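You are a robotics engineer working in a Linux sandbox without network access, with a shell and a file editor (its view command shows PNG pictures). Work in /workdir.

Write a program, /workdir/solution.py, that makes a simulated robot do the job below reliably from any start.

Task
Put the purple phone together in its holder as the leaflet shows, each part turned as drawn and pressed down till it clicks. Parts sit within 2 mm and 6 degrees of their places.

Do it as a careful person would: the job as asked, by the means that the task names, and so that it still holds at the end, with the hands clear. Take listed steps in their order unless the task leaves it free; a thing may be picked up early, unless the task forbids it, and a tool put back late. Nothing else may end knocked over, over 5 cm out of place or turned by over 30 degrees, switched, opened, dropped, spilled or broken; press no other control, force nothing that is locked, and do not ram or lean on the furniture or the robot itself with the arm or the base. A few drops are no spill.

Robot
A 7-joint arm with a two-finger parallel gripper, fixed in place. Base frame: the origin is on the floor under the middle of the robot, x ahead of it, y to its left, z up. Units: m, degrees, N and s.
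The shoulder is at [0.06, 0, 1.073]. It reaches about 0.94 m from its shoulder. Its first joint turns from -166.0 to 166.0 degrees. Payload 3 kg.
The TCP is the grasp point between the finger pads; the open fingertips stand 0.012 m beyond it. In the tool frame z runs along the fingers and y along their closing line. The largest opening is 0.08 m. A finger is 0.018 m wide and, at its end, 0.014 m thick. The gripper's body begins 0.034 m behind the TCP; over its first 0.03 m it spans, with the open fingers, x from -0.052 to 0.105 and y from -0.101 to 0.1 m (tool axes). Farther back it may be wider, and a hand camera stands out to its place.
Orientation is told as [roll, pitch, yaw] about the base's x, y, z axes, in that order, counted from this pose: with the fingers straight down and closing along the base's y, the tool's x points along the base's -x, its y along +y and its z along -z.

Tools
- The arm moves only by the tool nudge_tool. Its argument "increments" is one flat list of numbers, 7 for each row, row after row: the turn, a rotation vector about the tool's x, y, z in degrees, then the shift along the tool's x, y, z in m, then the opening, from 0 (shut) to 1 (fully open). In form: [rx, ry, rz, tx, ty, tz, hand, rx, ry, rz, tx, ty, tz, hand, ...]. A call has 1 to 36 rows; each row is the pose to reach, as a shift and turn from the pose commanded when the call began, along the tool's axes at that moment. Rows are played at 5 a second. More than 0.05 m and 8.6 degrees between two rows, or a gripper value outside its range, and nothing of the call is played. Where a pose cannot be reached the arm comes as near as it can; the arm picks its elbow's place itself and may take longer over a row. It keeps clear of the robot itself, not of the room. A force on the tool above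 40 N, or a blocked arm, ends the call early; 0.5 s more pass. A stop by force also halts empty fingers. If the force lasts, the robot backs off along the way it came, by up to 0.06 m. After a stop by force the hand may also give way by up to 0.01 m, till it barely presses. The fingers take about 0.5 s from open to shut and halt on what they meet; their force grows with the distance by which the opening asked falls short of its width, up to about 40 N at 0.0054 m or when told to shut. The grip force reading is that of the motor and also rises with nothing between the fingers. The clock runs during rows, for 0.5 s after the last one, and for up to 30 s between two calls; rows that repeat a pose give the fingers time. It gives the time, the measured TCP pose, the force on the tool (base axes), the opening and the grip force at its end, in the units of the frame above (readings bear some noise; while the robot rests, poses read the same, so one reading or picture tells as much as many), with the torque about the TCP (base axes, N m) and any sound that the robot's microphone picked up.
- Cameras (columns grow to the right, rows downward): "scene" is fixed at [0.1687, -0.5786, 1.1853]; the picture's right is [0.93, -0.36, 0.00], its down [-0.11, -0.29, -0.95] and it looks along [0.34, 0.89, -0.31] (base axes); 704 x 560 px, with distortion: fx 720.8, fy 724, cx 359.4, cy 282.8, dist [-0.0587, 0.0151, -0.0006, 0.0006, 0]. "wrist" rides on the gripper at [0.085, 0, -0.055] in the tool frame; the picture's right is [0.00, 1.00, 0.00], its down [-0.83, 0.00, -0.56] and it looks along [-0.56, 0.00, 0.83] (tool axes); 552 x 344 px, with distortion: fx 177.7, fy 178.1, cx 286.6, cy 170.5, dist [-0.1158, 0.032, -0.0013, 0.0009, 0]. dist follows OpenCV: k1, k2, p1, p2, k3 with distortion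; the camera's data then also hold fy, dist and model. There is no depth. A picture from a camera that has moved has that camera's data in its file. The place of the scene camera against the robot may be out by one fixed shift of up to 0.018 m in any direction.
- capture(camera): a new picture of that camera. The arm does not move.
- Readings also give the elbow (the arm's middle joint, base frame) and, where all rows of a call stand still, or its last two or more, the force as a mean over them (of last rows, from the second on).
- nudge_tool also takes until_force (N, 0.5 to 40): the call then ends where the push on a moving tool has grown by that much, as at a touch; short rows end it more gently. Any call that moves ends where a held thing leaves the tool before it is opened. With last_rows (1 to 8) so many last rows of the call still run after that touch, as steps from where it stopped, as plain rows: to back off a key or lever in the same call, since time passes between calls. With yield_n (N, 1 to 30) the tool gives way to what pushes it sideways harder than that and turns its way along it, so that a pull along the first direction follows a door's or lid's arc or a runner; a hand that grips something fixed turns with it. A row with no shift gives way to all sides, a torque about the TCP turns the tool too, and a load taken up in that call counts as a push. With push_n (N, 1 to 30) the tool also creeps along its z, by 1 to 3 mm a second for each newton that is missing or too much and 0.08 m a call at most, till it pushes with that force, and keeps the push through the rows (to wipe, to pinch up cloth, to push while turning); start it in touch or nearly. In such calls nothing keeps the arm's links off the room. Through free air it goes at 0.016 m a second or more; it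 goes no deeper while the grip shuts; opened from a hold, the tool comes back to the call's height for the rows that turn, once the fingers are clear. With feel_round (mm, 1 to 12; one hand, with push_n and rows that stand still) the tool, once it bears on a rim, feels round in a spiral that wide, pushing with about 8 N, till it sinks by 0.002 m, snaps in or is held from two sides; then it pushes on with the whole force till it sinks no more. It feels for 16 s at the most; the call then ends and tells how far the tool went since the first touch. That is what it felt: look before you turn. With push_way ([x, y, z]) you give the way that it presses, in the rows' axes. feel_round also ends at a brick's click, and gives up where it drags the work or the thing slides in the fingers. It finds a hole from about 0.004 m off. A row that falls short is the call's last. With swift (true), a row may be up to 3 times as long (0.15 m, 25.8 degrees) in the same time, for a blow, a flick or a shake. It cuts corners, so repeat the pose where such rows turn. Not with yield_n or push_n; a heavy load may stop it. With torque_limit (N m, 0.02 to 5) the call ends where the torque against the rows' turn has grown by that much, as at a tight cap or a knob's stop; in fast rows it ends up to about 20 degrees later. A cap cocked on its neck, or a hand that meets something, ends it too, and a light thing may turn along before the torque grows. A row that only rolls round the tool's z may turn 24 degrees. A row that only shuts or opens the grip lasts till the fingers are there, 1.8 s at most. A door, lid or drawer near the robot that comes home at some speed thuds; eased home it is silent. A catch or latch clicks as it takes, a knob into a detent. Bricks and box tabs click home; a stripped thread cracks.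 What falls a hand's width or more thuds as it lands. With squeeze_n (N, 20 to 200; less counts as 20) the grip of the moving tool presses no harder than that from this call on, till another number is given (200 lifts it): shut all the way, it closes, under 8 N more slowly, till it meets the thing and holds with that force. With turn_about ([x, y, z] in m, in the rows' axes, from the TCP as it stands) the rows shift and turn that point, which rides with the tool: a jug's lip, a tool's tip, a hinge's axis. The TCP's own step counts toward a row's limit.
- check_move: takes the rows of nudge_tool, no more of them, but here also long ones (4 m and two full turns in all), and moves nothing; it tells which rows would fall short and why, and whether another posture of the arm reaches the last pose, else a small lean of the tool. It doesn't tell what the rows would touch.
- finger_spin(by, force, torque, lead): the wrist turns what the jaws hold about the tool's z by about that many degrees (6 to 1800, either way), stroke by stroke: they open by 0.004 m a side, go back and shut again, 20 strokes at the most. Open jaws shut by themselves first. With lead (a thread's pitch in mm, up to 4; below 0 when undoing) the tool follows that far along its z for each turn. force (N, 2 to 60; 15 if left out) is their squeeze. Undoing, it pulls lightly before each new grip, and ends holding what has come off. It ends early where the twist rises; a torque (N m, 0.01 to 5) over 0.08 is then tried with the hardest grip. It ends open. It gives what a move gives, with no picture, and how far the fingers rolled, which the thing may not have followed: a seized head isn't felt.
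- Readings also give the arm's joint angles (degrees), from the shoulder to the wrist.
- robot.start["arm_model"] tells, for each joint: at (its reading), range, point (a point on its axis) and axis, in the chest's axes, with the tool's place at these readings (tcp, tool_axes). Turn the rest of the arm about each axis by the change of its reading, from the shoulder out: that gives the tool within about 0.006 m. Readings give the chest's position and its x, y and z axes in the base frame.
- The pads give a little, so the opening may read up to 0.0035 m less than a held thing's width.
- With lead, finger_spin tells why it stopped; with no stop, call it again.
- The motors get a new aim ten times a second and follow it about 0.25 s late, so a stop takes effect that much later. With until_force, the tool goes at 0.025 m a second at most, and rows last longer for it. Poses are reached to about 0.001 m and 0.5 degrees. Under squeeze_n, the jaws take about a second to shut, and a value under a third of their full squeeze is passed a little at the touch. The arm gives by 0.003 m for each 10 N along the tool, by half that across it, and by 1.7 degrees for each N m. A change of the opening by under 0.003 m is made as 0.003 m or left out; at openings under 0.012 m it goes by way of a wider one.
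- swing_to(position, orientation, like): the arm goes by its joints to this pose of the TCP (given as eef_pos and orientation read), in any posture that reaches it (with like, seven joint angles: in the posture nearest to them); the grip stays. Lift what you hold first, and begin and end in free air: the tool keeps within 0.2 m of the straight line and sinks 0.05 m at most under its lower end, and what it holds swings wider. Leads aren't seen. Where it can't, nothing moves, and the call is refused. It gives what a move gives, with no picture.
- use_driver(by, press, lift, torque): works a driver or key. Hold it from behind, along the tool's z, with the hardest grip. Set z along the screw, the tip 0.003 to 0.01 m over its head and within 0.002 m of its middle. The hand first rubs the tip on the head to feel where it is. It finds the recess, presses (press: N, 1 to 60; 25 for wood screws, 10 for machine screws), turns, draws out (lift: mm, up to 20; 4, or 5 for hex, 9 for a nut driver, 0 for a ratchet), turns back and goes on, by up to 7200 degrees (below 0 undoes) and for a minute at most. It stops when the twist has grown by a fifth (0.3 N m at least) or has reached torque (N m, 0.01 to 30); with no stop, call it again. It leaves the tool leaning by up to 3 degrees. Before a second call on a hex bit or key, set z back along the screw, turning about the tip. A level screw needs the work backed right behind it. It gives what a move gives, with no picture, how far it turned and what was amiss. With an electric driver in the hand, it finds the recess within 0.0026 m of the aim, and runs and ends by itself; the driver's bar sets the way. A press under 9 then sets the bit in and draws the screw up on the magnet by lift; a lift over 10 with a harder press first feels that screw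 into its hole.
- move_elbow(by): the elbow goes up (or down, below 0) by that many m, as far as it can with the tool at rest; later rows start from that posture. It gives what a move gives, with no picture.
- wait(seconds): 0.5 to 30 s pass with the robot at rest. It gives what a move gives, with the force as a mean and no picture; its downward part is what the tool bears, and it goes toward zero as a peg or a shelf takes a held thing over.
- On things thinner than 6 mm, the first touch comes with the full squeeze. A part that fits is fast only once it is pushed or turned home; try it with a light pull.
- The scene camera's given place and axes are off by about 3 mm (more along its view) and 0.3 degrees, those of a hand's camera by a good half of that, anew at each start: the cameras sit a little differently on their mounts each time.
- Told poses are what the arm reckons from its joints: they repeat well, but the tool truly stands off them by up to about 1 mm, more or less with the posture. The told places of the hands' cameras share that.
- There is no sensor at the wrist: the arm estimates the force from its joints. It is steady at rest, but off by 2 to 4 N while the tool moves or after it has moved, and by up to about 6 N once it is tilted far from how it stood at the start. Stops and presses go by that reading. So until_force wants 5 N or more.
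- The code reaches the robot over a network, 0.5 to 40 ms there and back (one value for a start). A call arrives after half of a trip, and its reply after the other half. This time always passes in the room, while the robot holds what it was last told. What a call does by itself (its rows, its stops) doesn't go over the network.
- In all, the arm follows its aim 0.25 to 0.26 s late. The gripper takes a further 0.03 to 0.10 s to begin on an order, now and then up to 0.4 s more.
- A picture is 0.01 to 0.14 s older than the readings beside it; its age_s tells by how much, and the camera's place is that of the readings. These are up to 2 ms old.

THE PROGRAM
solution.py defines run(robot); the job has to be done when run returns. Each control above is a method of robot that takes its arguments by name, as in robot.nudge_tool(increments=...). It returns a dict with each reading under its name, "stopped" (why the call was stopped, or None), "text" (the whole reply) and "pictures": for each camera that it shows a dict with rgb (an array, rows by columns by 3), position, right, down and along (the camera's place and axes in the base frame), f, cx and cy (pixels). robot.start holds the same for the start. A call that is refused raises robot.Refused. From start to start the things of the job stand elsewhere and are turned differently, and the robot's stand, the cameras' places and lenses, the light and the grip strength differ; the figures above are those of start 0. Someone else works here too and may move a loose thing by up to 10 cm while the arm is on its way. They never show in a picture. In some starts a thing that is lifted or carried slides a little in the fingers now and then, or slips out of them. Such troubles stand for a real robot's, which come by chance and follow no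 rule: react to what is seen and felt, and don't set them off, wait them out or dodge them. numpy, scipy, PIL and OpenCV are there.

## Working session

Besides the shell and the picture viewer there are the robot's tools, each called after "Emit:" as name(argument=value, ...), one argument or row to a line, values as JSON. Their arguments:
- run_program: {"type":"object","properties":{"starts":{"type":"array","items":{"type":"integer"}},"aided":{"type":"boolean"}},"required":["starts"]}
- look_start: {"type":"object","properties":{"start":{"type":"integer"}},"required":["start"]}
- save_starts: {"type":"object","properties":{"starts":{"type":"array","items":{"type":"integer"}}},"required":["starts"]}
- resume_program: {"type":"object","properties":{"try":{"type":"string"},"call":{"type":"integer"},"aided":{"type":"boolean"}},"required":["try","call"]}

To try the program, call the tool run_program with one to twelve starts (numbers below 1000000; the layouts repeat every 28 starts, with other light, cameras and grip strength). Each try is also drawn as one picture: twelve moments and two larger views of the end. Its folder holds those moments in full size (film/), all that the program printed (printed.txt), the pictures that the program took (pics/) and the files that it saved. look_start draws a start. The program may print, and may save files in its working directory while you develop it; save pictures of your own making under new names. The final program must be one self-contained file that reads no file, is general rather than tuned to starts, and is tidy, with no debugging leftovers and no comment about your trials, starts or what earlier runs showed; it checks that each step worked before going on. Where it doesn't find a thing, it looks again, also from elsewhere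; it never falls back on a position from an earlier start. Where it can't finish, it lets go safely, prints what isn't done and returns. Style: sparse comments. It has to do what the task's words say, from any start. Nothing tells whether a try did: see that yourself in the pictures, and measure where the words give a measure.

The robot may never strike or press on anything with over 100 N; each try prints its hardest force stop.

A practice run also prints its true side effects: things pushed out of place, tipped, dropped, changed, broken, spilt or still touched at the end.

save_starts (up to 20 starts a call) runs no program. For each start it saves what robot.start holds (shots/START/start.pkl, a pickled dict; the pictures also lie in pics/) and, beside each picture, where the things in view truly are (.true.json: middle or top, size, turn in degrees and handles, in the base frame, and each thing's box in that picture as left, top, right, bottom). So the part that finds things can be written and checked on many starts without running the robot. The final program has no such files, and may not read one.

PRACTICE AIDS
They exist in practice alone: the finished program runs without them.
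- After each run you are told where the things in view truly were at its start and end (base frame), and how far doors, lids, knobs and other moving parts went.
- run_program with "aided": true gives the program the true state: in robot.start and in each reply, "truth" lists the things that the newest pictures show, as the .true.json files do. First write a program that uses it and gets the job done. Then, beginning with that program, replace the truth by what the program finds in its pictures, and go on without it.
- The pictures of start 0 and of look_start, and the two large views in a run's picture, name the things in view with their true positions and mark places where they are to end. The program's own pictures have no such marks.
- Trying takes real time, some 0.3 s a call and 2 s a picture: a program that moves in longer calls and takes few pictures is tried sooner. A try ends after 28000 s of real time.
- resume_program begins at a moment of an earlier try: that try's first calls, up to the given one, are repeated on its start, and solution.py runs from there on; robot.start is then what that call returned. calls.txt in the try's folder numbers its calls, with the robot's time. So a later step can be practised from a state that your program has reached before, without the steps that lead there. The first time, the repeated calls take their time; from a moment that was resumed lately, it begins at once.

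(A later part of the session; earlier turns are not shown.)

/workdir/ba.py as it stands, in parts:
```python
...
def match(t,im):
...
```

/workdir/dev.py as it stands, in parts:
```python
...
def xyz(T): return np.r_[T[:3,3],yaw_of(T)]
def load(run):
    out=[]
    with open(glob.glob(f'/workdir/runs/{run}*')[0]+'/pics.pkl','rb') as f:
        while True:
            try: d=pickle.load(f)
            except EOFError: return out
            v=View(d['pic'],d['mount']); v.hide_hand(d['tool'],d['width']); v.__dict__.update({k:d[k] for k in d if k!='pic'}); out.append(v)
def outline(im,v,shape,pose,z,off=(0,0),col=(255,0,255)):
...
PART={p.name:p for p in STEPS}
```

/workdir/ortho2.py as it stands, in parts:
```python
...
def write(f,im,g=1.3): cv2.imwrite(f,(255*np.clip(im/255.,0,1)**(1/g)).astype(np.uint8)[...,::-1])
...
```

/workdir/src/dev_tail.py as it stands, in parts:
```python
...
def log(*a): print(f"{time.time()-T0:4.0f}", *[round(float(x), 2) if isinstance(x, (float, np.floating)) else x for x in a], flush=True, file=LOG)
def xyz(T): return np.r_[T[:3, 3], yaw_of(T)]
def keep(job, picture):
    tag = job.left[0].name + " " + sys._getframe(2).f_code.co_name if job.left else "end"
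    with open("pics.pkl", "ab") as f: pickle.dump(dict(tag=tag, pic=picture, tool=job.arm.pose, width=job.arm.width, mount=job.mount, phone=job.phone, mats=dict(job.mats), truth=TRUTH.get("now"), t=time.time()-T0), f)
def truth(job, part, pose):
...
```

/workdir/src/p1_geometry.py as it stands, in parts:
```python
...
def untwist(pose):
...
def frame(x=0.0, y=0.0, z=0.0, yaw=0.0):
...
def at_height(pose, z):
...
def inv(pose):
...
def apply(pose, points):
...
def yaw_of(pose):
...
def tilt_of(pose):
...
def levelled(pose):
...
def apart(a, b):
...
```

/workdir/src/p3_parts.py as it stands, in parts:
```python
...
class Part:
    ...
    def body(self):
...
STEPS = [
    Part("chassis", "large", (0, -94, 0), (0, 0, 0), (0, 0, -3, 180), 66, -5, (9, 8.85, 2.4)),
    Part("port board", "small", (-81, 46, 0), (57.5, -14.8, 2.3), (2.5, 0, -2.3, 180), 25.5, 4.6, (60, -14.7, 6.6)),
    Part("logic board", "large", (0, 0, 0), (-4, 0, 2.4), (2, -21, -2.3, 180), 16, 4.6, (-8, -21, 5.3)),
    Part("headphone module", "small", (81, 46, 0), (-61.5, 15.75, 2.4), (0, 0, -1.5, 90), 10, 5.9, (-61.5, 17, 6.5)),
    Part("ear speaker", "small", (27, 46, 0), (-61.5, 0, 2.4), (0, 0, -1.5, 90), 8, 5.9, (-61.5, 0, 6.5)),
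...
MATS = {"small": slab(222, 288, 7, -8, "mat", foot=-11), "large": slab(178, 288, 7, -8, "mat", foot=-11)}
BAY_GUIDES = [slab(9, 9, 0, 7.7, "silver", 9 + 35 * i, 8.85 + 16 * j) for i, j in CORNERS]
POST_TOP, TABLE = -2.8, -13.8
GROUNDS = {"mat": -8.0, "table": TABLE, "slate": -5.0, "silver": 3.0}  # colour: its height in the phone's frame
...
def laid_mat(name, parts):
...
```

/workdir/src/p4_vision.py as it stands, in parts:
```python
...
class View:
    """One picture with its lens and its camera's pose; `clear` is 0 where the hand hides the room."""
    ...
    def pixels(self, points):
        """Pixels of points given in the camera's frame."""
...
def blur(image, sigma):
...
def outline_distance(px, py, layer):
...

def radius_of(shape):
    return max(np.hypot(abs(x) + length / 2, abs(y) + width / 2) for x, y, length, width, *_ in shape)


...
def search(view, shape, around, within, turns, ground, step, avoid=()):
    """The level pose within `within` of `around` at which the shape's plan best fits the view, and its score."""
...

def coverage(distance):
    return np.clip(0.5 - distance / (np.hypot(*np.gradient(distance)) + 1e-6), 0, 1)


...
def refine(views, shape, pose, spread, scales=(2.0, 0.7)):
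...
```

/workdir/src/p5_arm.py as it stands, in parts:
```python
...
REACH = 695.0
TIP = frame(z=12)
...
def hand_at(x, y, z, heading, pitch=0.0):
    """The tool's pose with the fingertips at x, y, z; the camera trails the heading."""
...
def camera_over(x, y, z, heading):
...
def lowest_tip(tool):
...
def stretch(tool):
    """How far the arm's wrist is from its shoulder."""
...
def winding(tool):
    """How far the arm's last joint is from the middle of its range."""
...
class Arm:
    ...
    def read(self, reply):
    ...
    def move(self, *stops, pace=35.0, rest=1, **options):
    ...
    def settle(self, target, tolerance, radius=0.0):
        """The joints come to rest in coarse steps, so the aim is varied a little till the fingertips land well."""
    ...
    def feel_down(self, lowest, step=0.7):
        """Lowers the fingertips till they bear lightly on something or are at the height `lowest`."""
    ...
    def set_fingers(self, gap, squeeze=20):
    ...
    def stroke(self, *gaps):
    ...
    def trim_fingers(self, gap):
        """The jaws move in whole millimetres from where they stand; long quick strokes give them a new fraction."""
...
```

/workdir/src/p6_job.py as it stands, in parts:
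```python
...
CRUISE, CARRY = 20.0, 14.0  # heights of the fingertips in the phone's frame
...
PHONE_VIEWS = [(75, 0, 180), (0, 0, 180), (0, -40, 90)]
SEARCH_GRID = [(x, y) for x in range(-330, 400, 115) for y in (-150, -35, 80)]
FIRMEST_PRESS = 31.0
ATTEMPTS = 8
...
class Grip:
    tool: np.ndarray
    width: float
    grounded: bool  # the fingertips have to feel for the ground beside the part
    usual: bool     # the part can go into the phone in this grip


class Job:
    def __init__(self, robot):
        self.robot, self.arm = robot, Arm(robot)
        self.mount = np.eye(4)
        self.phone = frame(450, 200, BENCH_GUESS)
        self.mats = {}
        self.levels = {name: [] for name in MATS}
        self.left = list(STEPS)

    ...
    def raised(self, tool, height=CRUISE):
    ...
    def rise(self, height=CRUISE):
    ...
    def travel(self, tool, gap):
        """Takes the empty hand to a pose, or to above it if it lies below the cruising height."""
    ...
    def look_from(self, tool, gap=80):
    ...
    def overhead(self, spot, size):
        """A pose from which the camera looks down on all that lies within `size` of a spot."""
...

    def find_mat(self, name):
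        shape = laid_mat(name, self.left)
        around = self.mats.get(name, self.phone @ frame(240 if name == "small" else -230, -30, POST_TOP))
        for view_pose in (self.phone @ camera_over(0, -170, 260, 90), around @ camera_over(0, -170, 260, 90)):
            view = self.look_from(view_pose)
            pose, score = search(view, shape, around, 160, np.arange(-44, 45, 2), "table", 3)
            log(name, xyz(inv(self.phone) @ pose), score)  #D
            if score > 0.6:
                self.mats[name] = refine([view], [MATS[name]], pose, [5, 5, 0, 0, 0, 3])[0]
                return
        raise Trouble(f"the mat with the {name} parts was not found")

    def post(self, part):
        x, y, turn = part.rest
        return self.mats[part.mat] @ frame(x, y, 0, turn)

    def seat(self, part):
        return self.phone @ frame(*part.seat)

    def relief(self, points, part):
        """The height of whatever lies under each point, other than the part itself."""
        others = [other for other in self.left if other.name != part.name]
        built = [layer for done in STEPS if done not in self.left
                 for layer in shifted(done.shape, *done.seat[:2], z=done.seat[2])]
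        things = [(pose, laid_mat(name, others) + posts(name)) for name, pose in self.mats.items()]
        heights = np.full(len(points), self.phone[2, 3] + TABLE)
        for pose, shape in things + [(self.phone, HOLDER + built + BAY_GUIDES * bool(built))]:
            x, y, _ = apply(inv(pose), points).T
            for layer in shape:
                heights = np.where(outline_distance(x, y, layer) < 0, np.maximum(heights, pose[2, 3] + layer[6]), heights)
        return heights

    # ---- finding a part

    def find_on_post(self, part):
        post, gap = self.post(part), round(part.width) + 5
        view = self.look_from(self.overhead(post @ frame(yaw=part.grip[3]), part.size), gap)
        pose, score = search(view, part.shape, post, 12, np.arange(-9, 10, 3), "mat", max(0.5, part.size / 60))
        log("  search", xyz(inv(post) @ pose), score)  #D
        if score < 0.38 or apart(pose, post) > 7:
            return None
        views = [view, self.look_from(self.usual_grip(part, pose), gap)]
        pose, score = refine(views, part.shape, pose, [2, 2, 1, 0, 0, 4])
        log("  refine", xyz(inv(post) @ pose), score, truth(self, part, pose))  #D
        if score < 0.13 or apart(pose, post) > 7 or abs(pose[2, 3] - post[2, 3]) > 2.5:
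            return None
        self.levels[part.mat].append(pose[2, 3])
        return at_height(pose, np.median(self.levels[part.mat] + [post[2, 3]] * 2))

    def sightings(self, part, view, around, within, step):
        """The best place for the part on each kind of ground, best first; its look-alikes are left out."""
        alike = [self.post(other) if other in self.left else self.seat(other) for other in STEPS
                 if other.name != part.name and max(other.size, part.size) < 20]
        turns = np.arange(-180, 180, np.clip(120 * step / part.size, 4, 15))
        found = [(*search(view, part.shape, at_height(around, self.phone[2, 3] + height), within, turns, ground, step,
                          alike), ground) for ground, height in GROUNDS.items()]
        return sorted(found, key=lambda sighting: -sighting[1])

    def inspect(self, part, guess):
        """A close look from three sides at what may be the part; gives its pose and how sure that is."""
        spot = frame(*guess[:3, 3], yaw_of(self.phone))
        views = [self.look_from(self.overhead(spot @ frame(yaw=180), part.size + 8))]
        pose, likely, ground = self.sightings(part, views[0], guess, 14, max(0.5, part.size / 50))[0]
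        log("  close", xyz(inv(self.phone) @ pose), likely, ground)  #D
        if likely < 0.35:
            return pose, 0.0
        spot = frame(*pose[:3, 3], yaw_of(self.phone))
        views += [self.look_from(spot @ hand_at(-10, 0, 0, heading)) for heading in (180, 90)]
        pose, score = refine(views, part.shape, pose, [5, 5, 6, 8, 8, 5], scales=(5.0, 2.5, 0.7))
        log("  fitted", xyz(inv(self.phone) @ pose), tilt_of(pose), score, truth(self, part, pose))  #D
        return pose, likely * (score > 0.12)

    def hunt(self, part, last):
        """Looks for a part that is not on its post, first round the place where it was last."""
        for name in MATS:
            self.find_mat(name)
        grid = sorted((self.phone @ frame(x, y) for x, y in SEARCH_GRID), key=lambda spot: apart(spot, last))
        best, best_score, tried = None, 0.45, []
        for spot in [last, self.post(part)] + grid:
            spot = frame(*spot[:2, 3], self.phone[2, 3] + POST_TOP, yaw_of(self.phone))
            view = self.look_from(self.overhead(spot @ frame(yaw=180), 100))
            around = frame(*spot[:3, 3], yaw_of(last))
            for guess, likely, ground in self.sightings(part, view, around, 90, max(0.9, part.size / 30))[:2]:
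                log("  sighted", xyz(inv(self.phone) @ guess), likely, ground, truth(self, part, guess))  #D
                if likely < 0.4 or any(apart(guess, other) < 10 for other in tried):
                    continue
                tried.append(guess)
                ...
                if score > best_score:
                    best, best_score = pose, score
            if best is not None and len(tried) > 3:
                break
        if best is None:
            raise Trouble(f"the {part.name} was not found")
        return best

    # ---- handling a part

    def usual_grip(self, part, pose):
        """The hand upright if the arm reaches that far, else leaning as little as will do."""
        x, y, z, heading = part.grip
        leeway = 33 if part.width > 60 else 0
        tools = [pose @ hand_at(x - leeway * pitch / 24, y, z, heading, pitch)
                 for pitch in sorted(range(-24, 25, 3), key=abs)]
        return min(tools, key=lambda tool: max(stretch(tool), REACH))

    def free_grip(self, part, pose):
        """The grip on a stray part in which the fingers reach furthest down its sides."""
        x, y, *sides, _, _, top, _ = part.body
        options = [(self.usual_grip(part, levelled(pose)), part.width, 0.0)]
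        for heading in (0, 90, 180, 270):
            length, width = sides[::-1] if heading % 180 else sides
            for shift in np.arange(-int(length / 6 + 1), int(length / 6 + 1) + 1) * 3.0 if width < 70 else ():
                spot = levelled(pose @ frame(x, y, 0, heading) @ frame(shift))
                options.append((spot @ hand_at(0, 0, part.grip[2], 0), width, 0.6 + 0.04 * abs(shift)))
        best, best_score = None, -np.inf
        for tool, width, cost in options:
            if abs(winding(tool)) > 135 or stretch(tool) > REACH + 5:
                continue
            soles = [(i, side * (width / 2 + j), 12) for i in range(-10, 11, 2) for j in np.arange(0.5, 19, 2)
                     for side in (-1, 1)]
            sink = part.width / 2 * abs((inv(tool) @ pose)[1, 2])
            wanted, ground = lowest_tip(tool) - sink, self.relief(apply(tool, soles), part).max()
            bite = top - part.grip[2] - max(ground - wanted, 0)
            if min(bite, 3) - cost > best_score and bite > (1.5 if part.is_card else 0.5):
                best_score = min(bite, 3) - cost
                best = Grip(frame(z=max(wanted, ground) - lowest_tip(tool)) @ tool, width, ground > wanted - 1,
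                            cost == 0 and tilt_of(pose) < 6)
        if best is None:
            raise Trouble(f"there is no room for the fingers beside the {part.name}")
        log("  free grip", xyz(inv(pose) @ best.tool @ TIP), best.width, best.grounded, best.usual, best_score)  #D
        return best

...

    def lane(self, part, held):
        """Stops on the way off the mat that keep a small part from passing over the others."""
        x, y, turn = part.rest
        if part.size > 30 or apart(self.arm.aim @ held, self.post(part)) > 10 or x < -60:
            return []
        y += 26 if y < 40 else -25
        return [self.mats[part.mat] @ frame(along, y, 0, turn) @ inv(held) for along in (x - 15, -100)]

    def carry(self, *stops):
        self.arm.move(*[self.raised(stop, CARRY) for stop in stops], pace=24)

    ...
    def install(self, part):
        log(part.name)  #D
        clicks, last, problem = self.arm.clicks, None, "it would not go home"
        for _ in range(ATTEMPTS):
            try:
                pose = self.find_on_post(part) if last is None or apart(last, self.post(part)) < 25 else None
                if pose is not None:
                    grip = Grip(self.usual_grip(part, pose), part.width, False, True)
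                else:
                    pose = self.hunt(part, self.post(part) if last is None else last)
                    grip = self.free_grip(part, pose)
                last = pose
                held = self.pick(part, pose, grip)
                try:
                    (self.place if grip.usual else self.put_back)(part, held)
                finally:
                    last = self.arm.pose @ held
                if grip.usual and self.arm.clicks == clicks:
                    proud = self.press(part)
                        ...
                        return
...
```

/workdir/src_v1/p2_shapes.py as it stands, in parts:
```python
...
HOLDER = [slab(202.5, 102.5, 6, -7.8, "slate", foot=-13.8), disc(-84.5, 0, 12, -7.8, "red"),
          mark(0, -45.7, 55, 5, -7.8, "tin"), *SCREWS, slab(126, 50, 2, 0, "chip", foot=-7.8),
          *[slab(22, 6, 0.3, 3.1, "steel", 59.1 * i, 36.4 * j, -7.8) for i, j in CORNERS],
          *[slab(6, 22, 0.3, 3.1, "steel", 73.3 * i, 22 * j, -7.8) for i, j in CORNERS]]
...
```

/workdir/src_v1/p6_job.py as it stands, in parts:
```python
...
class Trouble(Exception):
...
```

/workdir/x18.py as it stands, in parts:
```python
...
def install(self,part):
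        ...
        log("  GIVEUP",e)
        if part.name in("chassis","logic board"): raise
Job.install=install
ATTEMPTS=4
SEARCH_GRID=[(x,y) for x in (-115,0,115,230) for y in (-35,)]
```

```bash
cd /workdir && python3 - <<'E'
import re
p='src/p4_vision.py'; s=open(p).read()
s=s.replace('''def coverage(distance):''','''def changes(before, after, level):
    """The places, taken to lie at a level, where two pictures from one pose differ, each with how much they do."""
    rays = after.rays @ after.pose[:3, :3].T
    points = after.pose[:3, 3] + rays * (level - after.pose[2, 3]) / np.minimum(rays[..., 2:], -0.1)
    uv = np.float32(before.pixels(apply(inv(before.pose), points)))
    old, new = blur(cv2.remap(before.rgb, uv, None, cv2.INTER_LINEAR), 0.8), blur(after.rgb, 0.8)
    usable = after.clear * cv2.remap(before.clear, uv, None, cv2.INTER_LINEAR) * (rays[..., 2] < -0.3)
    usable = cv2.erode(usable, np.ones((7, 7))) > 0.99
    old *= np.median((new[usable] + 1) / (old[usable] + 1), axis=0)
    slack = 0.15 * cv2.morphologyEx(old, cv2.MORPH_GRADIENT, np.ones((3, 3))) + 4 * np.median(np.abs(new - old)[usable])
    excess = np.sqrt(np.maximum(np.abs(new - old) - slack, 0).sum(2)) * usable
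    count, labels = cv2.connectedComponents(np.uint8(blur(excess, 1.5) > 1))
    return [(frame(*points[labels == k].mean(0)), excess[labels == k].sum()) for k in range(1, count)]


def coverage(distance):''')
open(p,'w').write(s)

p='src/p6_job.py'; s=open(p).read()
a=s.index('    def find_mat('); b=s.index('    def seat(')
s=s[:a]+'''    def find_mat(self, name):
        known = [self.mats[name]] if name in self.mats else []
        around = self.mats.get(name, self.phone @ frame(240 if name == "small" else -230, -30, POST_TOP))
        for stand in (self.phone, around):
            view = self.look_from(stand @ camera_over(0, -170, 260, 90))
            found = [search(view, laid_mat(name, parts), around, 160, np.arange(-44, 45, 2), "table", 3)
                     for parts in (self.left, self.left[1:])]
            fits = [refine([view], [MATS[name]], guess, [5, 5, 0, 0, 0, 3])
                    for guess in known + [pose for pose, likely in found if likely > 0.5]]
            pose, score = max(fits, key=lambda result: result[1], default=(None, 0))
            log(name, [s for _, s in found], pose is not None and xyz(inv(self.phone) @ pose), score)  #D
            if score > 0.35:
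                self.mats[name] = pose
                return
        if not known:
            raise Trouble(f"the mat with the {name} parts was not found")

    def post(self, part):
        x, y, turn = part.rest
        return self.mats[part.mat] @ self.homes.get(part.name, frame(x, y, 0, turn))

'''+s[b:]
s=s.replace('''        self.mats = {}
''','''        self.mats, self.homes = {}, {}
''')
a=s.index('        self.levels[part.mat].append'); b=s.index('    # ---- handling a part')
s=s[:a]+'''        self.levels[part.mat].append(pose[2, 3])
        pose = at_height(pose, np.median(self.levels[part.mat] + [post[2, 3]] * 2))
        self.homes.setdefault(part.name, inv(self.mats[part.mat]) @ pose)
        return pose

    def overviews(self, spots):
        return [self.look_from(self.overhead(spot @ frame(yaw=90), 150)) for spot in spots]

    def sighting(self, part, view, around, within, step):
        """The likeliest place for the part on any kind of ground; its look-alikes are left out."""
        alike = [self.post(other) if other in self.left else self.seat(other) for other in STEPS
                 if other is not part and max(other.size, part.size) < 20]
        turns = np.arange(-180, 180, np.clip(120 * step / part.size, 4, 15))
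        return max((search(view, part.shape, at_height(around, self.phone[2, 3] + height), within, turns, ground, step,
                           alike) for ground, height in GROUNDS.items()), key=lambda found: found[1])

    def inspect(self, part, guess):
        """A close look from three sides at what may be the part; gives its pose and how sure that is."""
        spot = frame(*guess[:3, 3], yaw_of(self.phone))
        views = [self.look_from(self.overhead(spot @ frame(yaw=180), 1.2 * part.size + 8))]
        pose, likely = self.sighting(part, views[0], spot, 9 + 0.5 * part.size, max(0.5, part.size / 50))
        log("  close", xyz(inv(self.phone) @ pose), likely, truth(self, part, pose))  #D
        if likely < 0.3:
            return pose, 0.0
        spot = frame(*pose[:3, 3], yaw_of(self.phone))
        views += [self.look_from(spot @ hand_at(-10, 0, 0, heading)) for heading in (180, 90)]
        pose, score = refine(views, part.shape, pose, [5, 5, 6, 8, 8, 5], scales=(5.0, 2.5, 0.7))
        if tilt_of(pose) < 6:
            pose, score = refine(views, part.shape, levelled(pose), [2, 2, 2, 0, 0, 3])
        log("  fitted", xyz(inv(self.phone) @ pose), tilt_of(pose), score, truth(self, part, pose))  #D
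        return pose, likely * (score > 0.12)

    def leads(self, part, spots, before):
        """Places worth a close look: first where the room has changed, then wherever something looks like the part."""
        changed = [change for old, new in zip(before, self.overviews(spots))
                   for change in changes(old, new, self.phone[2, 3] - 4)]
        log("  changes", [(xyz(inv(self.phone) @ p)[:2], int(a)) for p, a in changed], truth(self, part, self.phone))  #D
        changed.sort(key=lambda change: -change[1] * (0.2 if apart(change[0], self.post(part)) < 10 else 1))
        yield from [place for place, _ in changed[:6]]
        grid = [self.phone @ frame(x, y, POST_TOP) for x, y in SEARCH_GRID]
        for spot in sorted(grid, key=lambda spot: apart(spot, self.post(part))):
            pose, likely = self.sighting(part, *self.overviews([spot]), spot, 100, max(1.0, part.size / 30))
            log("  sighted", xyz(inv(self.phone) @ pose), likely, truth(self, part, pose))  #D
            if likely > 0.5 and apart(pose, self.seat(part)) > 50:
                yield pose

    def hunt(self, part, spots, before):
        for name in MATS:
            self.find_mat(name)
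        best, best_score, tried = None, 0.38, []
        for lead in self.leads(part, spots, before):
            if all(apart(lead, other) > 7 + 0.3 * part.size for other in tried):
                tried.append(lead)
                pose, score = self.inspect(part, lead)
                if score > best_score:
                    best, best_score = pose, score
            if best_score > 0.7 - 0.1 * len(tried) and best is not None:
                return best
        raise Trouble(f"the {part.name} was not found")

'''+s[b:]
s=s.replace('SEARCH_GRID = [(x, y) for x in range(-330, 400, 115) for y in (-150, -35, 80)]','SEARCH_GRID = [(x, y) for x in range(-340, 400, 140) for y in (-110, 30)]')
a=s.index('    def free_grip('); b=s.index('    def lane(')
s=s[:a]+'''    def free_grip(self, part, pose, daring):
        """The grip on a stray part in which the fingers reach furthest down its sides; `daring` varies the choice."""
        x, y, *sides, _, _, top, _ = part.body
        options = [(self.usual_grip(part, levelled(pose)), part.width, 0.0)]
        for heading in (0, 90, 180, 270):
            length, width = sides[::-1] if heading % 180 else sides
            most = min(length / 2 + 3, 33)
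            for shift in np.linspace(-most, most, 11) if width < 70 else ():
                spot = levelled(pose @ frame(x, y, 0, heading) @ frame(shift))
                options.append((spot @ hand_at(0, 0, part.grip[2], 0), width, 0.6 + 0.8 * (shift / most) ** 2))
        best, best_score = None, -np.inf
        for tool, width, cost in options:
            soles = apply(tool, [(i, side * (width / 2 + j), 12) for i in range(-10, 11, 2)
                                 for j in np.arange(1, 19, 2) for side in (-1, 1)])
            if abs(winding(tool)) > 135 or stretch(tool) > REACH + 5 or heights(part.shape, pose, soles).max() > 0:
                continue
            sink = width / 2 * abs((inv(tool) @ pose)[1, 2])
            wanted, ground = lowest_tip(tool) - sink, self.relief(soles, part).max()
            bite = top - part.grip[2] - max(ground - wanted, 0)
            score = min(bite, 3) - cost - 0.3 * sink + daring * self.arm.dice.random()
            if score > best_score and bite > (1.5 if part.is_card else 0.3):
                best_score = score
                best = Grip(frame(z=max(wanted, ground) - lowest_tip(tool)) @ tool, width, bite,
                            cost == 0 and tilt_of(pose) < 6)
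        if best is None:
            raise Trouble(f"there is no room for the fingers beside the {part.name}")
        log("  free grip", xyz(inv(pose) @ best.tool @ TIP), best.width, best.bite, best.usual, best_score)  #D
        return best

    def pick(self, part, pose, grip):
        """Grips the part and lifts it; returns its pose in the tool's frame."""
        arm = self.arm
        self.travel(grip.tool, round(grip.width) + 5)
        gently = 11 <= grip.width < 30
        if gently:
            arm.trim_fingers(grip.width + 5.27)
        if grip.bite is None:
            arm.settle(grip.tool, 0.4)
        else:
            arm.settle(frame(z=grip.bite + 1) @ grip.tool, 0.4)
            grounded = grip.bite < part.body[6] - part.grip[2] - 0.01
            gently &= not arm.feel_down(lowest_tip(grip.tool) - 2 * grounded + 0.4)
            log("  felt", lowest_tip(arm.pose) - lowest_tip(grip.tool), gently)  #D
            if lowest_tip(arm.pose) > lowest_tip(grip.tool) + grip.bite + 0.5:
                raise Trouble(f"the fingers do not get down beside the {part.name}")
        # A thin part is easily kicked over, so the jaws first stop just short of it.
        if gently:
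            arm.stroke(arm.width - 5)
        w1 = arm.width  #D
        arm.set_fingers(0)
        log("  gripped", grip.width, arm.width, w1, truth(self, part, pose))  #D
        if not -2.6 - 0.004 * tilt_of(pose) * grip.width < arm.width - grip.width < 1.5:
            raise Trouble(f"the {part.name} is not held by its sides")
        held = inv(arm.pose) @ levelled(pose)
        held[1, 3] = (inv(grip.tool) @ pose)[1, 3]
        self.rise(CARRY + part.size * np.sin(np.radians(tilt_of(pose))))
        return held

'''+s[b:]
s=s.replace('''    grounded: bool  # the fingertips have to feel for the ground beside the part
    usual: bool     # the part can go into the phone in this grip''','''    bite: float = None  # how far down the sides of a stray part the fingertips are expected to get
    usual: bool = True  # the part can go into the phone in this grip''')
s=s.replace('''        self.arm.move(*[self.raised(stop, CARRY) for stop in stops], pace=24)''','''        height = max(CARRY, lowest_tip(self.arm.aim) - self.phone[2, 3])
        self.arm.move(*[self.raised(stop, height) for stop in stops], pace=24)''')
a=s.index('        heights = np.full(len(points)'); b=s.index('    # ---- finding a part')
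s=s[:a]+'''        things.append((self.phone, HOLDER + built + BAY_GUIDES * bool(built)))
        return np.max([heights(shape, pose, points, self.phone[2, 3] + TABLE) for pose, shape in things], axis=0)

'''+s[b:]
a=s.index('        clicks, last, problem ='); b=s.index('                if grip.usual and self.arm.clicks')
s=s[:a]+'''        clicks, problem = self.arm.clicks, "it would not go home"
        spots = [self.phone @ frame(np.sign((inv(self.phone) @ self.post(part))[0, 3]) * 20, -20, POST_TOP),
                 frame(*self.post(part)[:3, 3], yaw_of(self.phone))]
        before = self.overviews(spots)
        for attempt in range(ATTEMPTS):
            try:
                pose = self.find_on_post(part)
                if pose is not None:
                    grip = Grip(self.usual_grip(part, pose), part.width)
                else:
                    pose = self.hunt(part, spots, before)
                    grip = self.free_grip(part, pose, 0.7 * max(attempt - 1, 0))
                held = self.pick(part, pose, grip)
                (self.place if grip.usual else self.put_back)(part, held)
'''+s[b:]
open(p,'w').write(s)

p='src/p4_vision.py'; s=open(p).read()
s=s.replace('''def radius_of(shape):''','''def heights(shape, pose, points, ground=0.0):
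    """How high a shape that lies level at a pose stands at each point."""
    x, y, _ = apply(inv(levelled(pose)), points).T
    return np.max([np.where(outline_distance(x, y, layer) < 0, pose[2, 3] + layer[6], ground) for layer in shape], axis=0)


def radius_of(shape):''')
open(p,'w').write(s)
E
sed -i 's/^SEARCH_GRID=.*/SEARCH_GRID=[]/; s/^ATTEMPTS=4/ATTEMPTS=4/' x18.py
sed -i 's/if part.name in("chassis","logic board"): raise/if part.name in("chassis",): raise/' x18.py
sed -i 's/tag = job.left\[0\].name + " " + sys._getframe(2).f_code.co_name/tag = job.left[0].name + " " + sys._getframe(2).f_code.co_qualname.split(".")[1]/' src/dev_tail.py
./build.sh dev x18.py; python3 --version
```

```text
Python 3.13.15
```

Emit:
run_program(
  starts=[1,4,6,9],
  aided=true,
)

```text
start 1: the program ran to its end; ended at 3202 s after 2240 calls; force stops 1, the hardest at 40 N; side effects: none; picture: runs/037_start1/film.png
truly, at the start (base frame, m): phone chassis middle [0.473, 0.525, 0.755], turned -95.0 degrees; logic board middle [0.567, 0.516, 0.753], turned -95.0 degrees; port board middle [0.652, 0.129, 0.753], turned -86.0 degrees; selfie camera middle [0.656, 0.076, 0.753], turned -86.0 degrees; ear speaker middle [0.66, 0.022, 0.753], turned -86.0 degrees; headphone module middle [0.665, -0.032, 0.753], turned -86.0 degrees; speaker block middle [0.602, 0.126, 0.754], turned -86.0 degrees; coin motor middle [0.606, 0.072, 0.753], turned -86.0 degrees; wide camera middle [0.611, 0.018, 0.753], turned -86.0 degrees; zoom camera middle [0.615, -0.036, 0.753], turned -86.0 degrees; square shield middle [0.55, 0.121, 0.752], turned -86.0 degrees; long shield middle [0.555, 0.068, 0.752], turned -86.0 degrees; micro sim middle [0.559, 0.014, 0.751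], turned -86.0 degrees; memory card middle [0.563, -0.04, 0.751], turned -86.0 degrees; link board middle [0.499, 0.117, 0.752], turned -86.0 degrees; pouch battery middle [0.716, 0.107, 0.753], turned -86.0 degrees
truly, at the end (base frame, m): phone chassis middle [0.625, 0.31, 0.758], turned -90.0 degrees; logic board middle [0.567, 0.517, 0.753], turned -96.0 degrees; port board middle [0.61, 0.252, 0.758], turned -90.0 degrees; selfie camera middle [0.609, 0.371, 0.758], turned -89.0 degrees; ear speaker middle [0.625, 0.371, 0.758], turned -90.0 degrees; headphone module middle [0.641, 0.371, 0.758], turned -90.0 degrees; speaker block middle [0.633, 0.252, 0.759], turned -88.0 degrees; coin motor middle [0.649, 0.252, 0.758], turned -83.0 degrees; wide camera middle [0.604, 0.345, 0.758], turned -89.0 degrees; zoom camera middle [0.632, 0.191, 0.742], turned -93.0 degrees; square shield middle [0.638, 0.352, 0.757], turned -89.0 degrees; long shield middle [0.579, 0.091, 0.744], turned -85.0 degrees; micro sim middle [0.606, 0.297, 0.756], turned -91.0 degrees; memory card middle [0.603, 0.281, 0.756], turned -90.0 degrees; link board middle [0.604, 0.266, 0.758], turned -90.0 degrees; pouch battery middle [0.695, 0.231, 0.745], turned -100.0 degrees

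start 4: the program ran to its end; ended at 3246 s after 2223 calls; force stops 3, the hardest at 40 N; side effects: none; picture: runs/037_start4/film.png
truly, at the start (base frame, m): phone chassis middle [-0.002, 0.665, 0.755], turned -37.0 degrees; logic board middle [0.054, 0.74, 0.753], turned -37.0 degrees; port board middle [0.342, 0.496, 0.753], turned -57.0 degrees; selfie camera middle [0.371, 0.451, 0.753], turned -57.0 degrees; ear speaker middle [0.4, 0.406, 0.753], turned -57.0 degrees; headphone module middle [0.43, 0.36, 0.753], turned -57.0 degrees; speaker block middle [0.3, 0.469, 0.754], turned -57.0 degrees; coin motor middle [0.329, 0.424, 0.753], turned -57.0 degrees; wide camera middle [0.358, 0.378, 0.753], turned -57.0 degrees; zoom camera middle [0.388, 0.333, 0.753], turned -57.0 degrees; square shield middle [0.256, 0.441, 0.752], turned -57.0 degrees; long shield middle [0.285, 0.395, 0.752], turned -57.0 degrees; micro sim middle [0.315, 0.35, 0.751], turned -57.0 degrees; memory card middle [0.344, 0.305, 0.751], turned -57.0 degrees; link board middle [0.212, 0.412, 0.752], turned -57.0 degrees; pouch battery middle [0.408, 0.507, 0.753], turned -57.0 degrees
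truly, at the end (base frame, m): phone chassis middle [0.222, 0.59, 0.758], turned -45.0 degrees; logic board middle [0.15, 0.655, 0.755], turned -42.0 degrees; port board middle [0.253, 0.539, 0.758], turned -44.0 degrees; selfie camera middle [0.372, 0.45, 0.753], turned -56.0 degrees; ear speaker middle [0.179, 0.634, 0.758], turned -44.0 degrees; headphone module middle [0.292, 0.523, 0.748], turned -56.0 degrees; speaker block middle [0.326, 0.475, 0.746], turned -20.0 degrees; coin motor middle [0.28, 0.566, 0.758], turned -66.0 degrees; wide camera middle [0.381, 0.41, 0.745], turned -52.0 degrees; zoom camera middle [0.363, 0.423, 0.745], turned -57.0 degrees; square shield middle [0.221, 0.5, 0.741], turned -19.0 degrees; long shield middle [0.197, 0.587, 0.757], turned -45.0 degrees; micro sim middle [0.215, 0.567, 0.756], turned -45.0 degrees; memory card middle [0.229, 0.554, 0.757], turned -44.0 degrees; link board middle [0.24, 0.543, 0.759], turned -44.0 degrees; pouch battery middle [0.235, 0.59, 0.758], turned -45.0 degrees

start 6: the program ran to its end; ended at 3165 s after 2197 calls; force stops 1, the hardest at 46 N; side effects: none; picture: runs/037_start6/film.png
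truly, at the start (base frame, m): phone chassis middle [0.02, 0.676, 0.755], turned -45.0 degrees; logic board middle [0.087, 0.742, 0.753], turned -45.0 degrees; port board middle [0.379, 0.507, 0.753], turned -45.0 degrees; selfie camera middle [0.417, 0.469, 0.753], turned -45.0 degrees; ear speaker middle [0.455, 0.431, 0.753], turned -45.0 degrees; headphone module middle [0.494, 0.393, 0.753], turned -45.0 degrees; speaker block middle [0.344, 0.471, 0.754], turned -45.0 degrees; coin motor middle [0.382, 0.433, 0.753], turned -45.0 degrees; wide camera middle [0.42, 0.395, 0.753], turned -45.0 degrees; zoom camera middle [0.459, 0.357, 0.753], turned -45.0 degrees; square shield middle [0.307, 0.434, 0.752], turned -45.0 degrees; long shield middle [0.345, 0.396, 0.752], turned -45.0 degrees; micro sim middle [0.384, 0.358, 0.751], turned -45.0 degrees; memory card middle [0.422, 0.32, 0.751], turned -45.0 degrees; link board middle [0.27, 0.397, 0.752], turned -45.0 degrees; pouch battery middle [0.442, 0.532, 0.753], turned -45.0 degrees
truly, at the end (base frame, m): phone chassis middle [0.258, 0.626, 0.758], turned -45.0 degrees; logic board middle [0.255, 0.629, 0.758], turned -45.0 degrees; port board middle [0.288, 0.575, 0.758], turned -45.0 degrees; headphone module middle [0.499, 0.388, 0.753], turned -50.0 degrees; speaker block middle [0.305, 0.591, 0.759], turned -47.0 degrees; coin motor middle [0.315, 0.602, 0.758], turned -53.0 degrees; long shield middle [0.363, 0.437, 0.744], turned -54.0 degrees; memory card middle [0.42, 0.327, 0.751], turned -52.0 degrees; link board middle [0.277, 0.576, 0.76], turned -34.0 degrees; pouch battery middle [0.464, 0.535, 0.753], turned -52.0 degrees; antenna cover middle [0.215, 0.669, 0.759], turned 135.0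 degrees; back shell middle [0.251, 0.64, 0.763], turned -44.0 degrees; camera bezel middle [0.22, 0.646, 0.766], turned -45.0 degrees; small parts rest middle [0.414, 0.425, 0.748], turned -52.0 degrees; phone leaflet middle [0.438, 0.823, 0.873], turned -46.0 degrees

start 9: the program ran to its end; ended at 237 s after 150 calls; force stops 0; side effects: none; picture: runs/037_start9/film.png
truly, at the start (base frame, m): phone chassis middle [0.009, 0.674, 0.755], turned -46.0 degrees; logic board middle [0.077, 0.739, 0.753], turned -46.0 degrees; port board middle [0.374, 0.49, 0.753], turned -50.0 degrees; selfie camera middle [0.409, 0.449, 0.753], turned -50.0 degrees; ear speaker middle [0.444, 0.408, 0.753], turned -50.0 degrees; headphone module middle [0.479, 0.367, 0.753], turned -50.0 degrees; speaker block middle [0.336, 0.458, 0.754], turned -50.0 degrees; coin motor middle [0.371, 0.417, 0.753], turned -50.0 degrees; wide camera middle [0.406, 0.375, 0.753], turned -50.0 degrees; zoom camera middle [0.441, 0.334, 0.753], turned -50.0 degrees; square shield middle [0.296, 0.424, 0.752], turned -50.0 degrees; long shield middle [0.331, 0.383, 0.752], turned -50.0 degrees; micro sim middle [0.366, 0.342, 0.751], turned -50.0 degrees; memory card middle [0.401, 0.301, 0.751], turned -50.0 degrees; link board middle [0.257, 0.39, 0.752], turned -50.0 degrees; pouch battery middle [0.439, 0.51, 0.753], turned -50.0 degrees
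truly, at the end (base frame, m): phone chassis middle [0.154, 0.646, 0.755], turned -50.0 degrees; logic board middle [0.081, 0.747, 0.752], turned -35.0 degrees; port board middle [0.374, 0.49, 0.753], turned -50.0 degrees; selfie camera middle [0.409, 0.449, 0.753], turned -50.0 degrees; ear speaker middle [0.444, 0.408, 0.753], turned -50.0 degrees; headphone module middle [0.479, 0.367, 0.753], turned -50.0 degrees; speaker block middle [0.336, 0.458, 0.754], turned -50.0 degrees; coin motor middle [0.371, 0.417, 0.753], turned -50.0 degrees; wide camera middle [0.406, 0.375, 0.753], turned -50.0 degrees; zoom camera middle [0.441, 0.334, 0.753], turned -50.0 degrees; square shield middle [0.296, 0.424, 0.752], turned -50.0 degrees; long shield middle [0.331, 0.383, 0.752], turned -50.0 degrees; micro sim middle [0.366, 0.342, 0.751], turned -50.0 degrees; memory card middle [0.401, 0.301, 0.751], turned -50.0 degrees; link board middle [0.257, 0.39, 0.752], turned -50.0 degrees; pouch battery middle [0.439, 0.51, 0.753], turned -50.0 degrees
Stopped: the chassis is not held by its sides. Not fitted: chassis, port board, logic board, headphone module, ear speaker, selfie camera, coin motor, speaker block, square shield, zoom camera, wide camera, memory card, micro sim, long shield, link board, pouch battery, antenna cover, charging coil, back shell, camera bezel.
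```

```bash
cd /workdir && cat > summ.py <<'E'
import sys,re,glob
def blocks(path):
    out=[]
    for l in open(path):
        m=re.match(r'\s*\d+ ([a-z][a-z ]+)$',l.rstrip())
        if m: out.append([m[1],[]])
        elif out: out[-1][1].append(l.rstrip()[5:].strip())
    return out
def T(l):
    m=re.search(r'T<(.*)>',l); return m[1] if m else ''
def short(lines):
    s=[]
    for l in lines:
        w=l.split()[0]
        if l.startswith('TROUBLE'):
            why=next((v for k,v in (('INJ','inj'),('left the tool','SLIP'),('no room','noroom'),('not found','notfound'),('its sides','notheld'),('force','FORCE'),('get down','nodown'),('reach','reach')) if k in l),l[8:30])
            s.append(why+('@'+re.sub(r'\.\d','',T(l)) if why in('inj','SLIP','notheld','FORCE') else ''))
        elif w=='fitted':
            t=T(l).split(); s.append('f?' if not t else 'f+' if abs(float(t[0]))<2 and abs(float(t[1]))<2 else 'f-')
        elif w=='free': s.append('g'+l.split(']')[1].split()[1][:3]+('U' if 'True' in l else ''))
        elif w=='put': s.append('back('+re.sub(r'\.\d','',T(l))+')')
        elif w=='press': s.append('CLICK' if 'True' in l else 'noclick')
        elif w=='GIVEUP': s.append('GIVEUP')
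    return ' '.join(s)
if __name__=='__main__':
    for d in sorted(glob.glob(f'runs/{sys.argv[1]}*')):
        print('==',d)
        for name,lines in blocks(d+'/log.txt'):
            if len(sys.argv)>2:
                if sys.argv[2] in name: print('\n'.join(l[:200] for l in lines if not re.match('settle|small|large|release',l))[:int(sys.argv[3]) if len(sys.argv)>3 else 2500])
            elif short(lines) not in('CLICK','noclick' if name=='chassis' else ''): print(name[:8],short(lines)[:230])
E
python3 summ.py 037
```

```text
== runs/037_start1
chassis inj@-190 -133 0 y-5 t0 f+ g2.2 back(0 0 3 y0 t0) noclick
port boa inj@163 21 -9 y5 t0 f+ g1.4U CLICK
logic bo inj@-166 -46 -9 y-5 t0 f+ g1.7 FORCE@-166 -46 -9 y-5 t0 f+ g1.5 nodown f+ g1.5 back(-0 1 1 y-1 t0) GIVEUP
headphon inj@147 9 -10 y57 t20 f- f+ g2.8 back(1 -0 1 y-1 t0) CLICK
ear spea inj@209 3 -9 y2 t0 f+ g4.1U CLICK
selfie c inj@229 18 -9 y5 t0 f- f- f- noroom f- f- f- f+ g2.3 back(0 -0 1 y0 t0) CLICK
coin mot inj@164 0 -9 y5 t0 f+ g3.9 back(1 1 1 y6 t0) CLICK
speaker  inj@185 -23 -0 y5 t0 CLICK
square s inj@4 -0 2 y-2 t0 f+ g1.0 back(0 -0 0 y0 t0) noclick f+ f- f- f+ noroom GIVEUP
zoom cam inj@118 -0 -9 y-16 t90 f- f+ g5U notheld@118 2 -9 y-3 t101 f- f- noroom f- f- f- f- f- f- notfound GIVEUP
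wide cam inj@231 5 -9 y5 t0 f+ g3.1U noclick f+ noroom f+ noroom GIVEUP
memory c noclick f- f- f- noroom f+ noroom f- f- f- f- f- f- notfound GIVEUP
micro si noclick f- f+ noroom f+ noroom f+ noroom GIVEUP
long shi inj@218 -45 -10 y5 t0 f- f- f- f- f- notfound f- f- f- f- noroom f- f- f- f- f- notfound GIVEUP
link boa inj@194 -125 -2 y5 t0 noclick f- f+ noroom f- f+ noroom GIVEUP
pouch ba inj@78 59 -7 y-11 t11 f+ g0.7 notheld@78 68 -5 y-11 t22 f+ noroom f+ noroom GIVEUP
antenna  inj@ f? g0.5U noclick f? f? f? noroom f? f? f? noroom GIVEUP
charging inj@ f? g3.6 back() CLICK
back she inj@ f? f? f? f? f? notfound f? f? f? notfound f? f? f? notfound GIVEUP
camera b inj@ f? g2.5 back() noclick f? f? f? f? f? g4.1 notheld@ GIVEUP
== runs/037_start4
chassis inj@-148 -74 -0 y5 t4 f+ g6.6U noclick
port boa inj@150 16 -1 y-13 t0 CLICK
logic bo inj@-97 -6 0 y3 t12 f- f- f- notfound f- f- f- notfound f- f- f- notfound GIVEUP
headphon inj@98 1 -6 y-11 t0 f- f+ g4.3U reach f- f- f- g1.3 notheld@98 1 -6 y-11 t0 f- f- f- f+ g4.4U reach GIVEUP
ear spea inj@256 -5 -1 y-13 t0 CLICK
selfie c inj@126 -1 -9 y-13 t0 f- f+ g3.2U nodown f+ g3.1 nodown f+ g3.7 back(0 -0 1 y1 t0) GIVEUP
coin mot inj@165 -9 -9 y-12 t0 f- f- f+ g4.2U CLICK
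speaker  inj@124 -5 -8 y31 t180 f- f- f- f- notfound f- f- f+ f- notfound f- f+ f- f- f- notfound GIVEUP
square s inj@62 -64 -13 y25 t0 f- f+ f- noroom f- f+ f- noroom f+ f- f- noroom GIVEUP
zoom cam inj@217 -20 -9 y-12 t0 f- f- noroom f- f- noroom f- f- noroom GIVEUP
wide cam inj@235 -25 -9 y-12 t0 f- f- g1.0 notheld@238 -16 -9 y-7 t0 f- f- f- g1.5 notheld@239 -16 -9 y-7 t0 f- f- f- noroom GIVEUP
memory c noclick f- f- f- f- g3.1 notheld@29 -20 1 y1 t0 f+ noroom f+ noroom GIVEUP
micro si noclick f+ noroom f- f+ noroom f+ noroom GIVEUP
long shi inj@116 -51 -10 y-11 t0 f+ g2.1 back(0 0 -0 y-1 t0) noclick f+ noroom GIVEUP
link boa inj@109 -115 -10 y-10 t0 f+ g2.2 back(-0 -0 -0 y0 t0) noclick f- f- f- g1.0 nodown GIVEUP
pouch ba inj@124 49 -5 y-11 t11 f+ g4.1 back(-0 -0 1 y0 t0) CLICK
antenna  inj@ f? noroom f? f? g4.7 FORCE@ f? f? g4.7 FORCE@ GIVEUP
charging inj@ f? g3.0 SLIP@ f? g1.1 notheld@ f? f? f? notfound GIVEUP
back she SLIP@ SLIP@ inj@ f? f? f? notfound GIVEUP
camera b inj@ f? f? f? f? notfound f? f? f? f? notfound f? f? f? f? notfound GIVEUP
== runs/037_start6
chassis inj@-19 -12 6 y1 t0 f- f+ g5.2U noclick
port boa inj@95 -10 -6 y0 t0 f- f+ g0.5 back(-0 0 1 y0 t0) CLICK
logic bo inj@-201 -40 -1 y0 t0 CLICK
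headphon inj@20 -0 3 y0 t0 f- f- f- noroom f- f- f- f- f- g5.5 notheld@20 -0 3 y-1 t0 f+ g2.4 back(-0 -1 1 y-1 t0) GIVEUP
ear spea inj@198 -24 -9 y0 t0 f- f+ g3.7U CLICK
selfie c inj@8 -19 6 y8 t0 f+ f- f- f- f- f- noroom f- f- f- f- f- f- g4.7 notheld@8 -20 7 y8 t5 f- f- f- f- f- f- notfound GIVEUP
coin mot inj@171 -23 -9 y0 t0 f- f+ g4.3 back(-0 0 1 y-8 t0) CLICK
speaker  inj@169 -48 -0 y0 t0 CLICK
square s inj@151 -89 -10 y0 t0 f+ g2.0U CLICK
zoom cam inj@15 -9 5 y13 t31 f- f- f- f- f- f- noroom f- f- f- f- noroom f- f- f- f- f- g5 back(-315 37 8 y13 t31) GIVEUP
wide cam f- f- f- f- f- f- g5 nodown inj@18 -9 5 y-18 t21 f- f- f- f- f- notfound f- f+ f- f- f- g3.7 notheld@18 -8 5 y-15 t22 GIVEUP
memory c GIVEUP
long shi inj@208 -61 -10 y-9 t0 f- f- f- f- f- notfound f- f- f- f- f- notfound f- f- f- f- f- notfound GIVEUP
link boa inj@111 -84 -13 y-4 t0 f+ g2.1 back(-0 -0 0 y-0 t0) CLICK
pouch ba inj@210 79 -1 y-7 t0 noclick f+ g4.2U noclick f+ g4.2 back(-0 -0 1 y-0 t0) GIVEUP
antenna  inj@ CLICK
charging inj@ f? g3.6U CLICK
back she inj@ f? f? f? f? noroom f? f? f? f? noroom f? f? f? noroom GIVEUP
camera b inj@ f? f? g2.2 back() noclick f? f? f? f? f? notfound GIVEUP
== runs/037_start9
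chassis inj@-96 -65 3 y1 t17 f+ g6.2 notheld@-94 -58 7 y-1 t27 f+ g4.7 notheld@-91 -58 7 y-1 t29 f+ g4.0 notheld@-91 -54 7 y-1 t30 GIVEUP
```

```bash
cd /workdir && cat > a.py <<'E'
from dev import *
def tr(v,name):
    t=[t for t in v.truth or [] if t['name'].endswith(name)]
    return frame(*np.array(t[0]['centre'])*1000,t[0]['yaw']) if t else None
cases=[]
for r in ('037_start1','037_start4','037_start6'):
    vs=load(r)
    for p in STEPS:
        o=[v for v in vs if v.tag==p.name+' overviews']
        if len(o)>=4: cases.append((r,p.name,o[:4]))
pickle.dump([(r,n,[v.__dict__ for v in o]) for r,n,o in cases],open('tmp/cases.pkl','wb'))
for r,n,o in cases[:30]:
    t=tr(o[2],n); t=t if t is not None else tr(o[3],n)
    if t is None: continue
    s=[]
    for a,b in ((o[0],o[2]),(o[1],o[3])):
        ch=sorted(changes(a,b,a.phone[2,3]-4),key=lambda c:-c[1])
        s.append(' '.join(('*' if apart(c,t)<4+.4*PART[n].size else '')+str(int(w)) for c,w in ch[:7])+f' (n={len(ch)}) d={np.abs(untwist(inv(a.tool)@b.tool)).max():.1f}')
    print(r[-1],n[:8],' | '.join(s))
E
python3 a.py
```

```text
bash:  6225 Killed                     python3 a.py
```

```bash
cd /workdir && free -g | head -2; df -h . | tail -1; nproc; du -sh runs | tail -1; python3 - <<'E'
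s=open('dev.py').read()
s=s.replace("def load(run):","def load(run,want=lambda d:True):").replace("            v=View(d['pic']","            if not want(d): continue\n            v=View(d['pic']")
s+='''
def tr(v,name):
    t=[t for t in v.truth or [] if t['name'].endswith(name)]
    return frame(*np.array(t[0]['centre'])*1000,t[0]['yaw']) if t else None
def first(n,kind):
    seen={}
    def want(d):
        if kind not in d['tag']: return False
        seen[d['tag']]=seen.get(d['tag'],0)+1; return seen[d['tag']]<=n
    return want
'''
open('dev.py','w').write(s)
E
cat > a.py <<'E'
from dev import *
for r in ('037_start1','037_start4','037_start6'):
  vs=load(r,first(4,'overviews'))
  for p in STEPS:
    n=p.name; o=[v for v in vs if v.tag==n+' overviews']
    if len(o)<4: continue
    t=tr(o[2],n); t=t if t is not None else tr(o[3],n)
    if t is None: continue
    s=[]
    for a,b in ((o[0],o[2]),(o[1],o[3])):
        ch=sorted(changes(a,b,a.phone[2,3]-4),key=lambda c:-c[1])
        s.append(' '.join(('*' if apart(c,t)<4+.4*PART[n].size else '')+str(int(w)) for c,w in ch[:6])+f' (n={len(ch)}) d={np.abs(untwist(inv(a.tool)@b.tool)).max():.1f}')
    print(r[-1],n[:8],' | '.join(s))
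E
python3 a.py
```

```text
               total        used        free      shared  buff/cache   available
Mem:               3           0           3           0           0           3
/dev/vda        252G  7.3G   74G   9% /
2
5.9G	runs
1 chassis 90371 150 67 53 47 44 (n=27) d=0.7 | *137889 648 123 94 86 79 (n=23) d=0.7
1 port boa *6411 849 502 416 311 133 (n=41) d=0.5 | 10457 363 336 286 241 190 (n=44) d=0.8
1 logic bo 65837 2718 367 283 222 202 (n=53) d=1.1 | 56057 891 383 325 314 313 (n=42) d=0.9
1 headphon 1957 1948 1552 601 472 391 (n=63) d=1.0 | 2817 2209 1626 325 204 79 (n=29) d=0.9
1 ear spea 2023 1896 1867 776 569 365 (n=37) d=0.5 | *3280 2603 436 286 234 129 (n=55) d=0.6
1 selfie c 2020 853 421 400 267 189 (n=46) d=0.3 | 3250 1459 1053 93 79 66 (n=49) d=0.6
1 coin mot *1328 1298 391 244 153 110 (n=36) d=1.5 | *1277 1267 1145 402 344 334 (n=95) d=1.2
1 square s 10358 *4073 922 745 485 211 (n=40) d=0.8 | 6514 2691 2025 140 136 117 (n=49) d=0.4
1 zoom cam *2977 1085 503 457 452 351 (n=44) d=0.7 | 4100 2352 2207 609 547 525 (n=64) d=0.8
1 wide cam 3859 2126 1333 504 308 291 (n=54) d=1.1 | 2791 *2493 1737 385 298 256 (n=38) d=0.6
1 memory c 5304 991 866 520 252 225 (n=35) d=1.0 | 3749 143 138 109 82 81 (n=29) d=0.7
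1 micro si 3679 374 264 193 129 99 (n=50) d=2.0 | 4364 3876 *3556 999 345 257 (n=50) d=1.2
1 long shi 19039 1667 394 183 113 100 (n=48) d=0.2 | 11647 3365 362 176 135 114 (n=53) d=0.7
1 link boa 4679 4181 442 415 286 227 (n=40) d=0.5 | 4196 923 310 180 87 77 (n=47) d=0.8
1 pouch ba 15945 *13967 2438 459 367 325 (n=45) d=0.6 | 57187 *46259 1025 542 188 133 (n=36) d=0.7
4 chassis *241208 604 483 316 310 272 (n=102) d=0.9 | 203593 493 237 231 184 162 (n=46) d=0.5
4 logic bo 43409 *40305 677 396 239 130 (n=49) d=0.5 | 50861 *45164 341 301 295 269 (n=69) d=0.7
4 headphon 4932 3802 *2381 1400 1371 688 (n=100) d=0.9 | 4800 *2102 1731 1512 1064 1046 (n=82) d=0.7
4 selfie c 1942 1873 1385 715 442 388 (n=95) d=0.8 | 4717 3680 *2486 2005 1544 1023 (n=112) d=1.3
4 coin mot 4099 2116 2019 1885 *1665 1054 (n=116) d=0.8 | 2398 *1754 951 488 392 390 (n=99) d=0.4
4 speaker  12485 5734 1214 1050 772 592 (n=104) d=1.1 | 13005 1687 868 593 484 466 (n=97) d=0.6
4 square s 11706 *4480 2643 2031 775 738 (n=92) d=0.8 | 9193 5700 4308 1235 641 506 (n=124) d=0.6
4 zoom cam 3461 2771 2332 931 547 528 (n=92) d=1.0 | 16822 3865 2091 *2019 484 441 (n=66) d=1.4
4 wide cam 7139 3439 3256 3199 334 320 (n=76) d=0.5 | 7681 2124 1595 1023 237 185 (n=82) d=0.2
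4 memory c 10285 2004 343 283 219 196 (n=77) d=1.0 | 5262 5141 1725 1416 396 321 (n=68) d=1.0
4 micro si *8013 5104 494 312 302 227 (n=91) d=0.6 | 5738 3845 3506 3213 1171 910 (n=79) d=0.4
4 long shi 20819 *7472 1989 1383 1061 594 (n=73) d=0.6 | 10782 *5181 1856 1218 912 763 (n=113) d=0.9
4 link boa *13273 3409 834 684 413 344 (n=77) d=0.8 | 7931 765 653 418 390 335 (n=103) d=0.8
4 pouch ba 46207 4805 2012 1255 476 328 (n=83) d=1.0 | 123318 3719 1312 938 597 579 (n=52) d=0.3
6 chassis 119407 *108919 3120 446 324 272 (n=70) d=1.0 | 146337 *25288 4122 898 871 764 (n=37) d=0.6
6 port boa 6648 5709 *3388 1316 908 274 (n=80) d=0.6 | 8728 *4978 3481 1453 1294 1040 (n=97) d=0.3
6 headphon 4390 3080 1772 550 527 396 (n=78) d=0.6 | 3951 2272 887 491 460 444 (n=66) d=0.6
6 ear spea 4051 3300 *3003 1113 810 678 (n=66) d=0.6 | *3910 3702 1138 1048 1007 810 (n=79) d=0.6
6 selfie c 4294 1652 989 684 569 504 (n=87) d=1.3 | *3446 2420 941 797 673 597 (n=112) d=0.6
6 coin mot 2889 2745 *1943 908 787 566 (n=87) d=0.6 | 2228 *1977 1616 1445 993 872 (n=90) d=0.5
6 square s 23952 3343 1059 877 620 616 (n=82) d=0.4 | 11604 3222 3049 742 676 649 (n=102) d=0.5
6 zoom cam 5877 645 351 322 296 239 (n=54) d=0.9 | 3607 1303 550 514 507 368 (n=66) d=1.2
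6 wide cam 5132 1644 938 783 674 600 (n=70) d=1.1 | 895 891 482 386 372 365 (n=79) d=0.9
6 long shi 26659 3308 1149 454 424 386 (n=93) d=1.1 | 13749 3215 1584 1053 946 936 (n=68) d=0.7
6 link boa 10791 *4441 4248 888 394 382 (n=46) d=0.8 | 5400 2572 2263 *2008 1403 760 (n=82) d=0.6
6 pouch ba *47855 23155 1230 865 698 205 (n=57) d=0.8 | 65493 *63041 1764 1308 1092 814 (n=51) d=0.8
```

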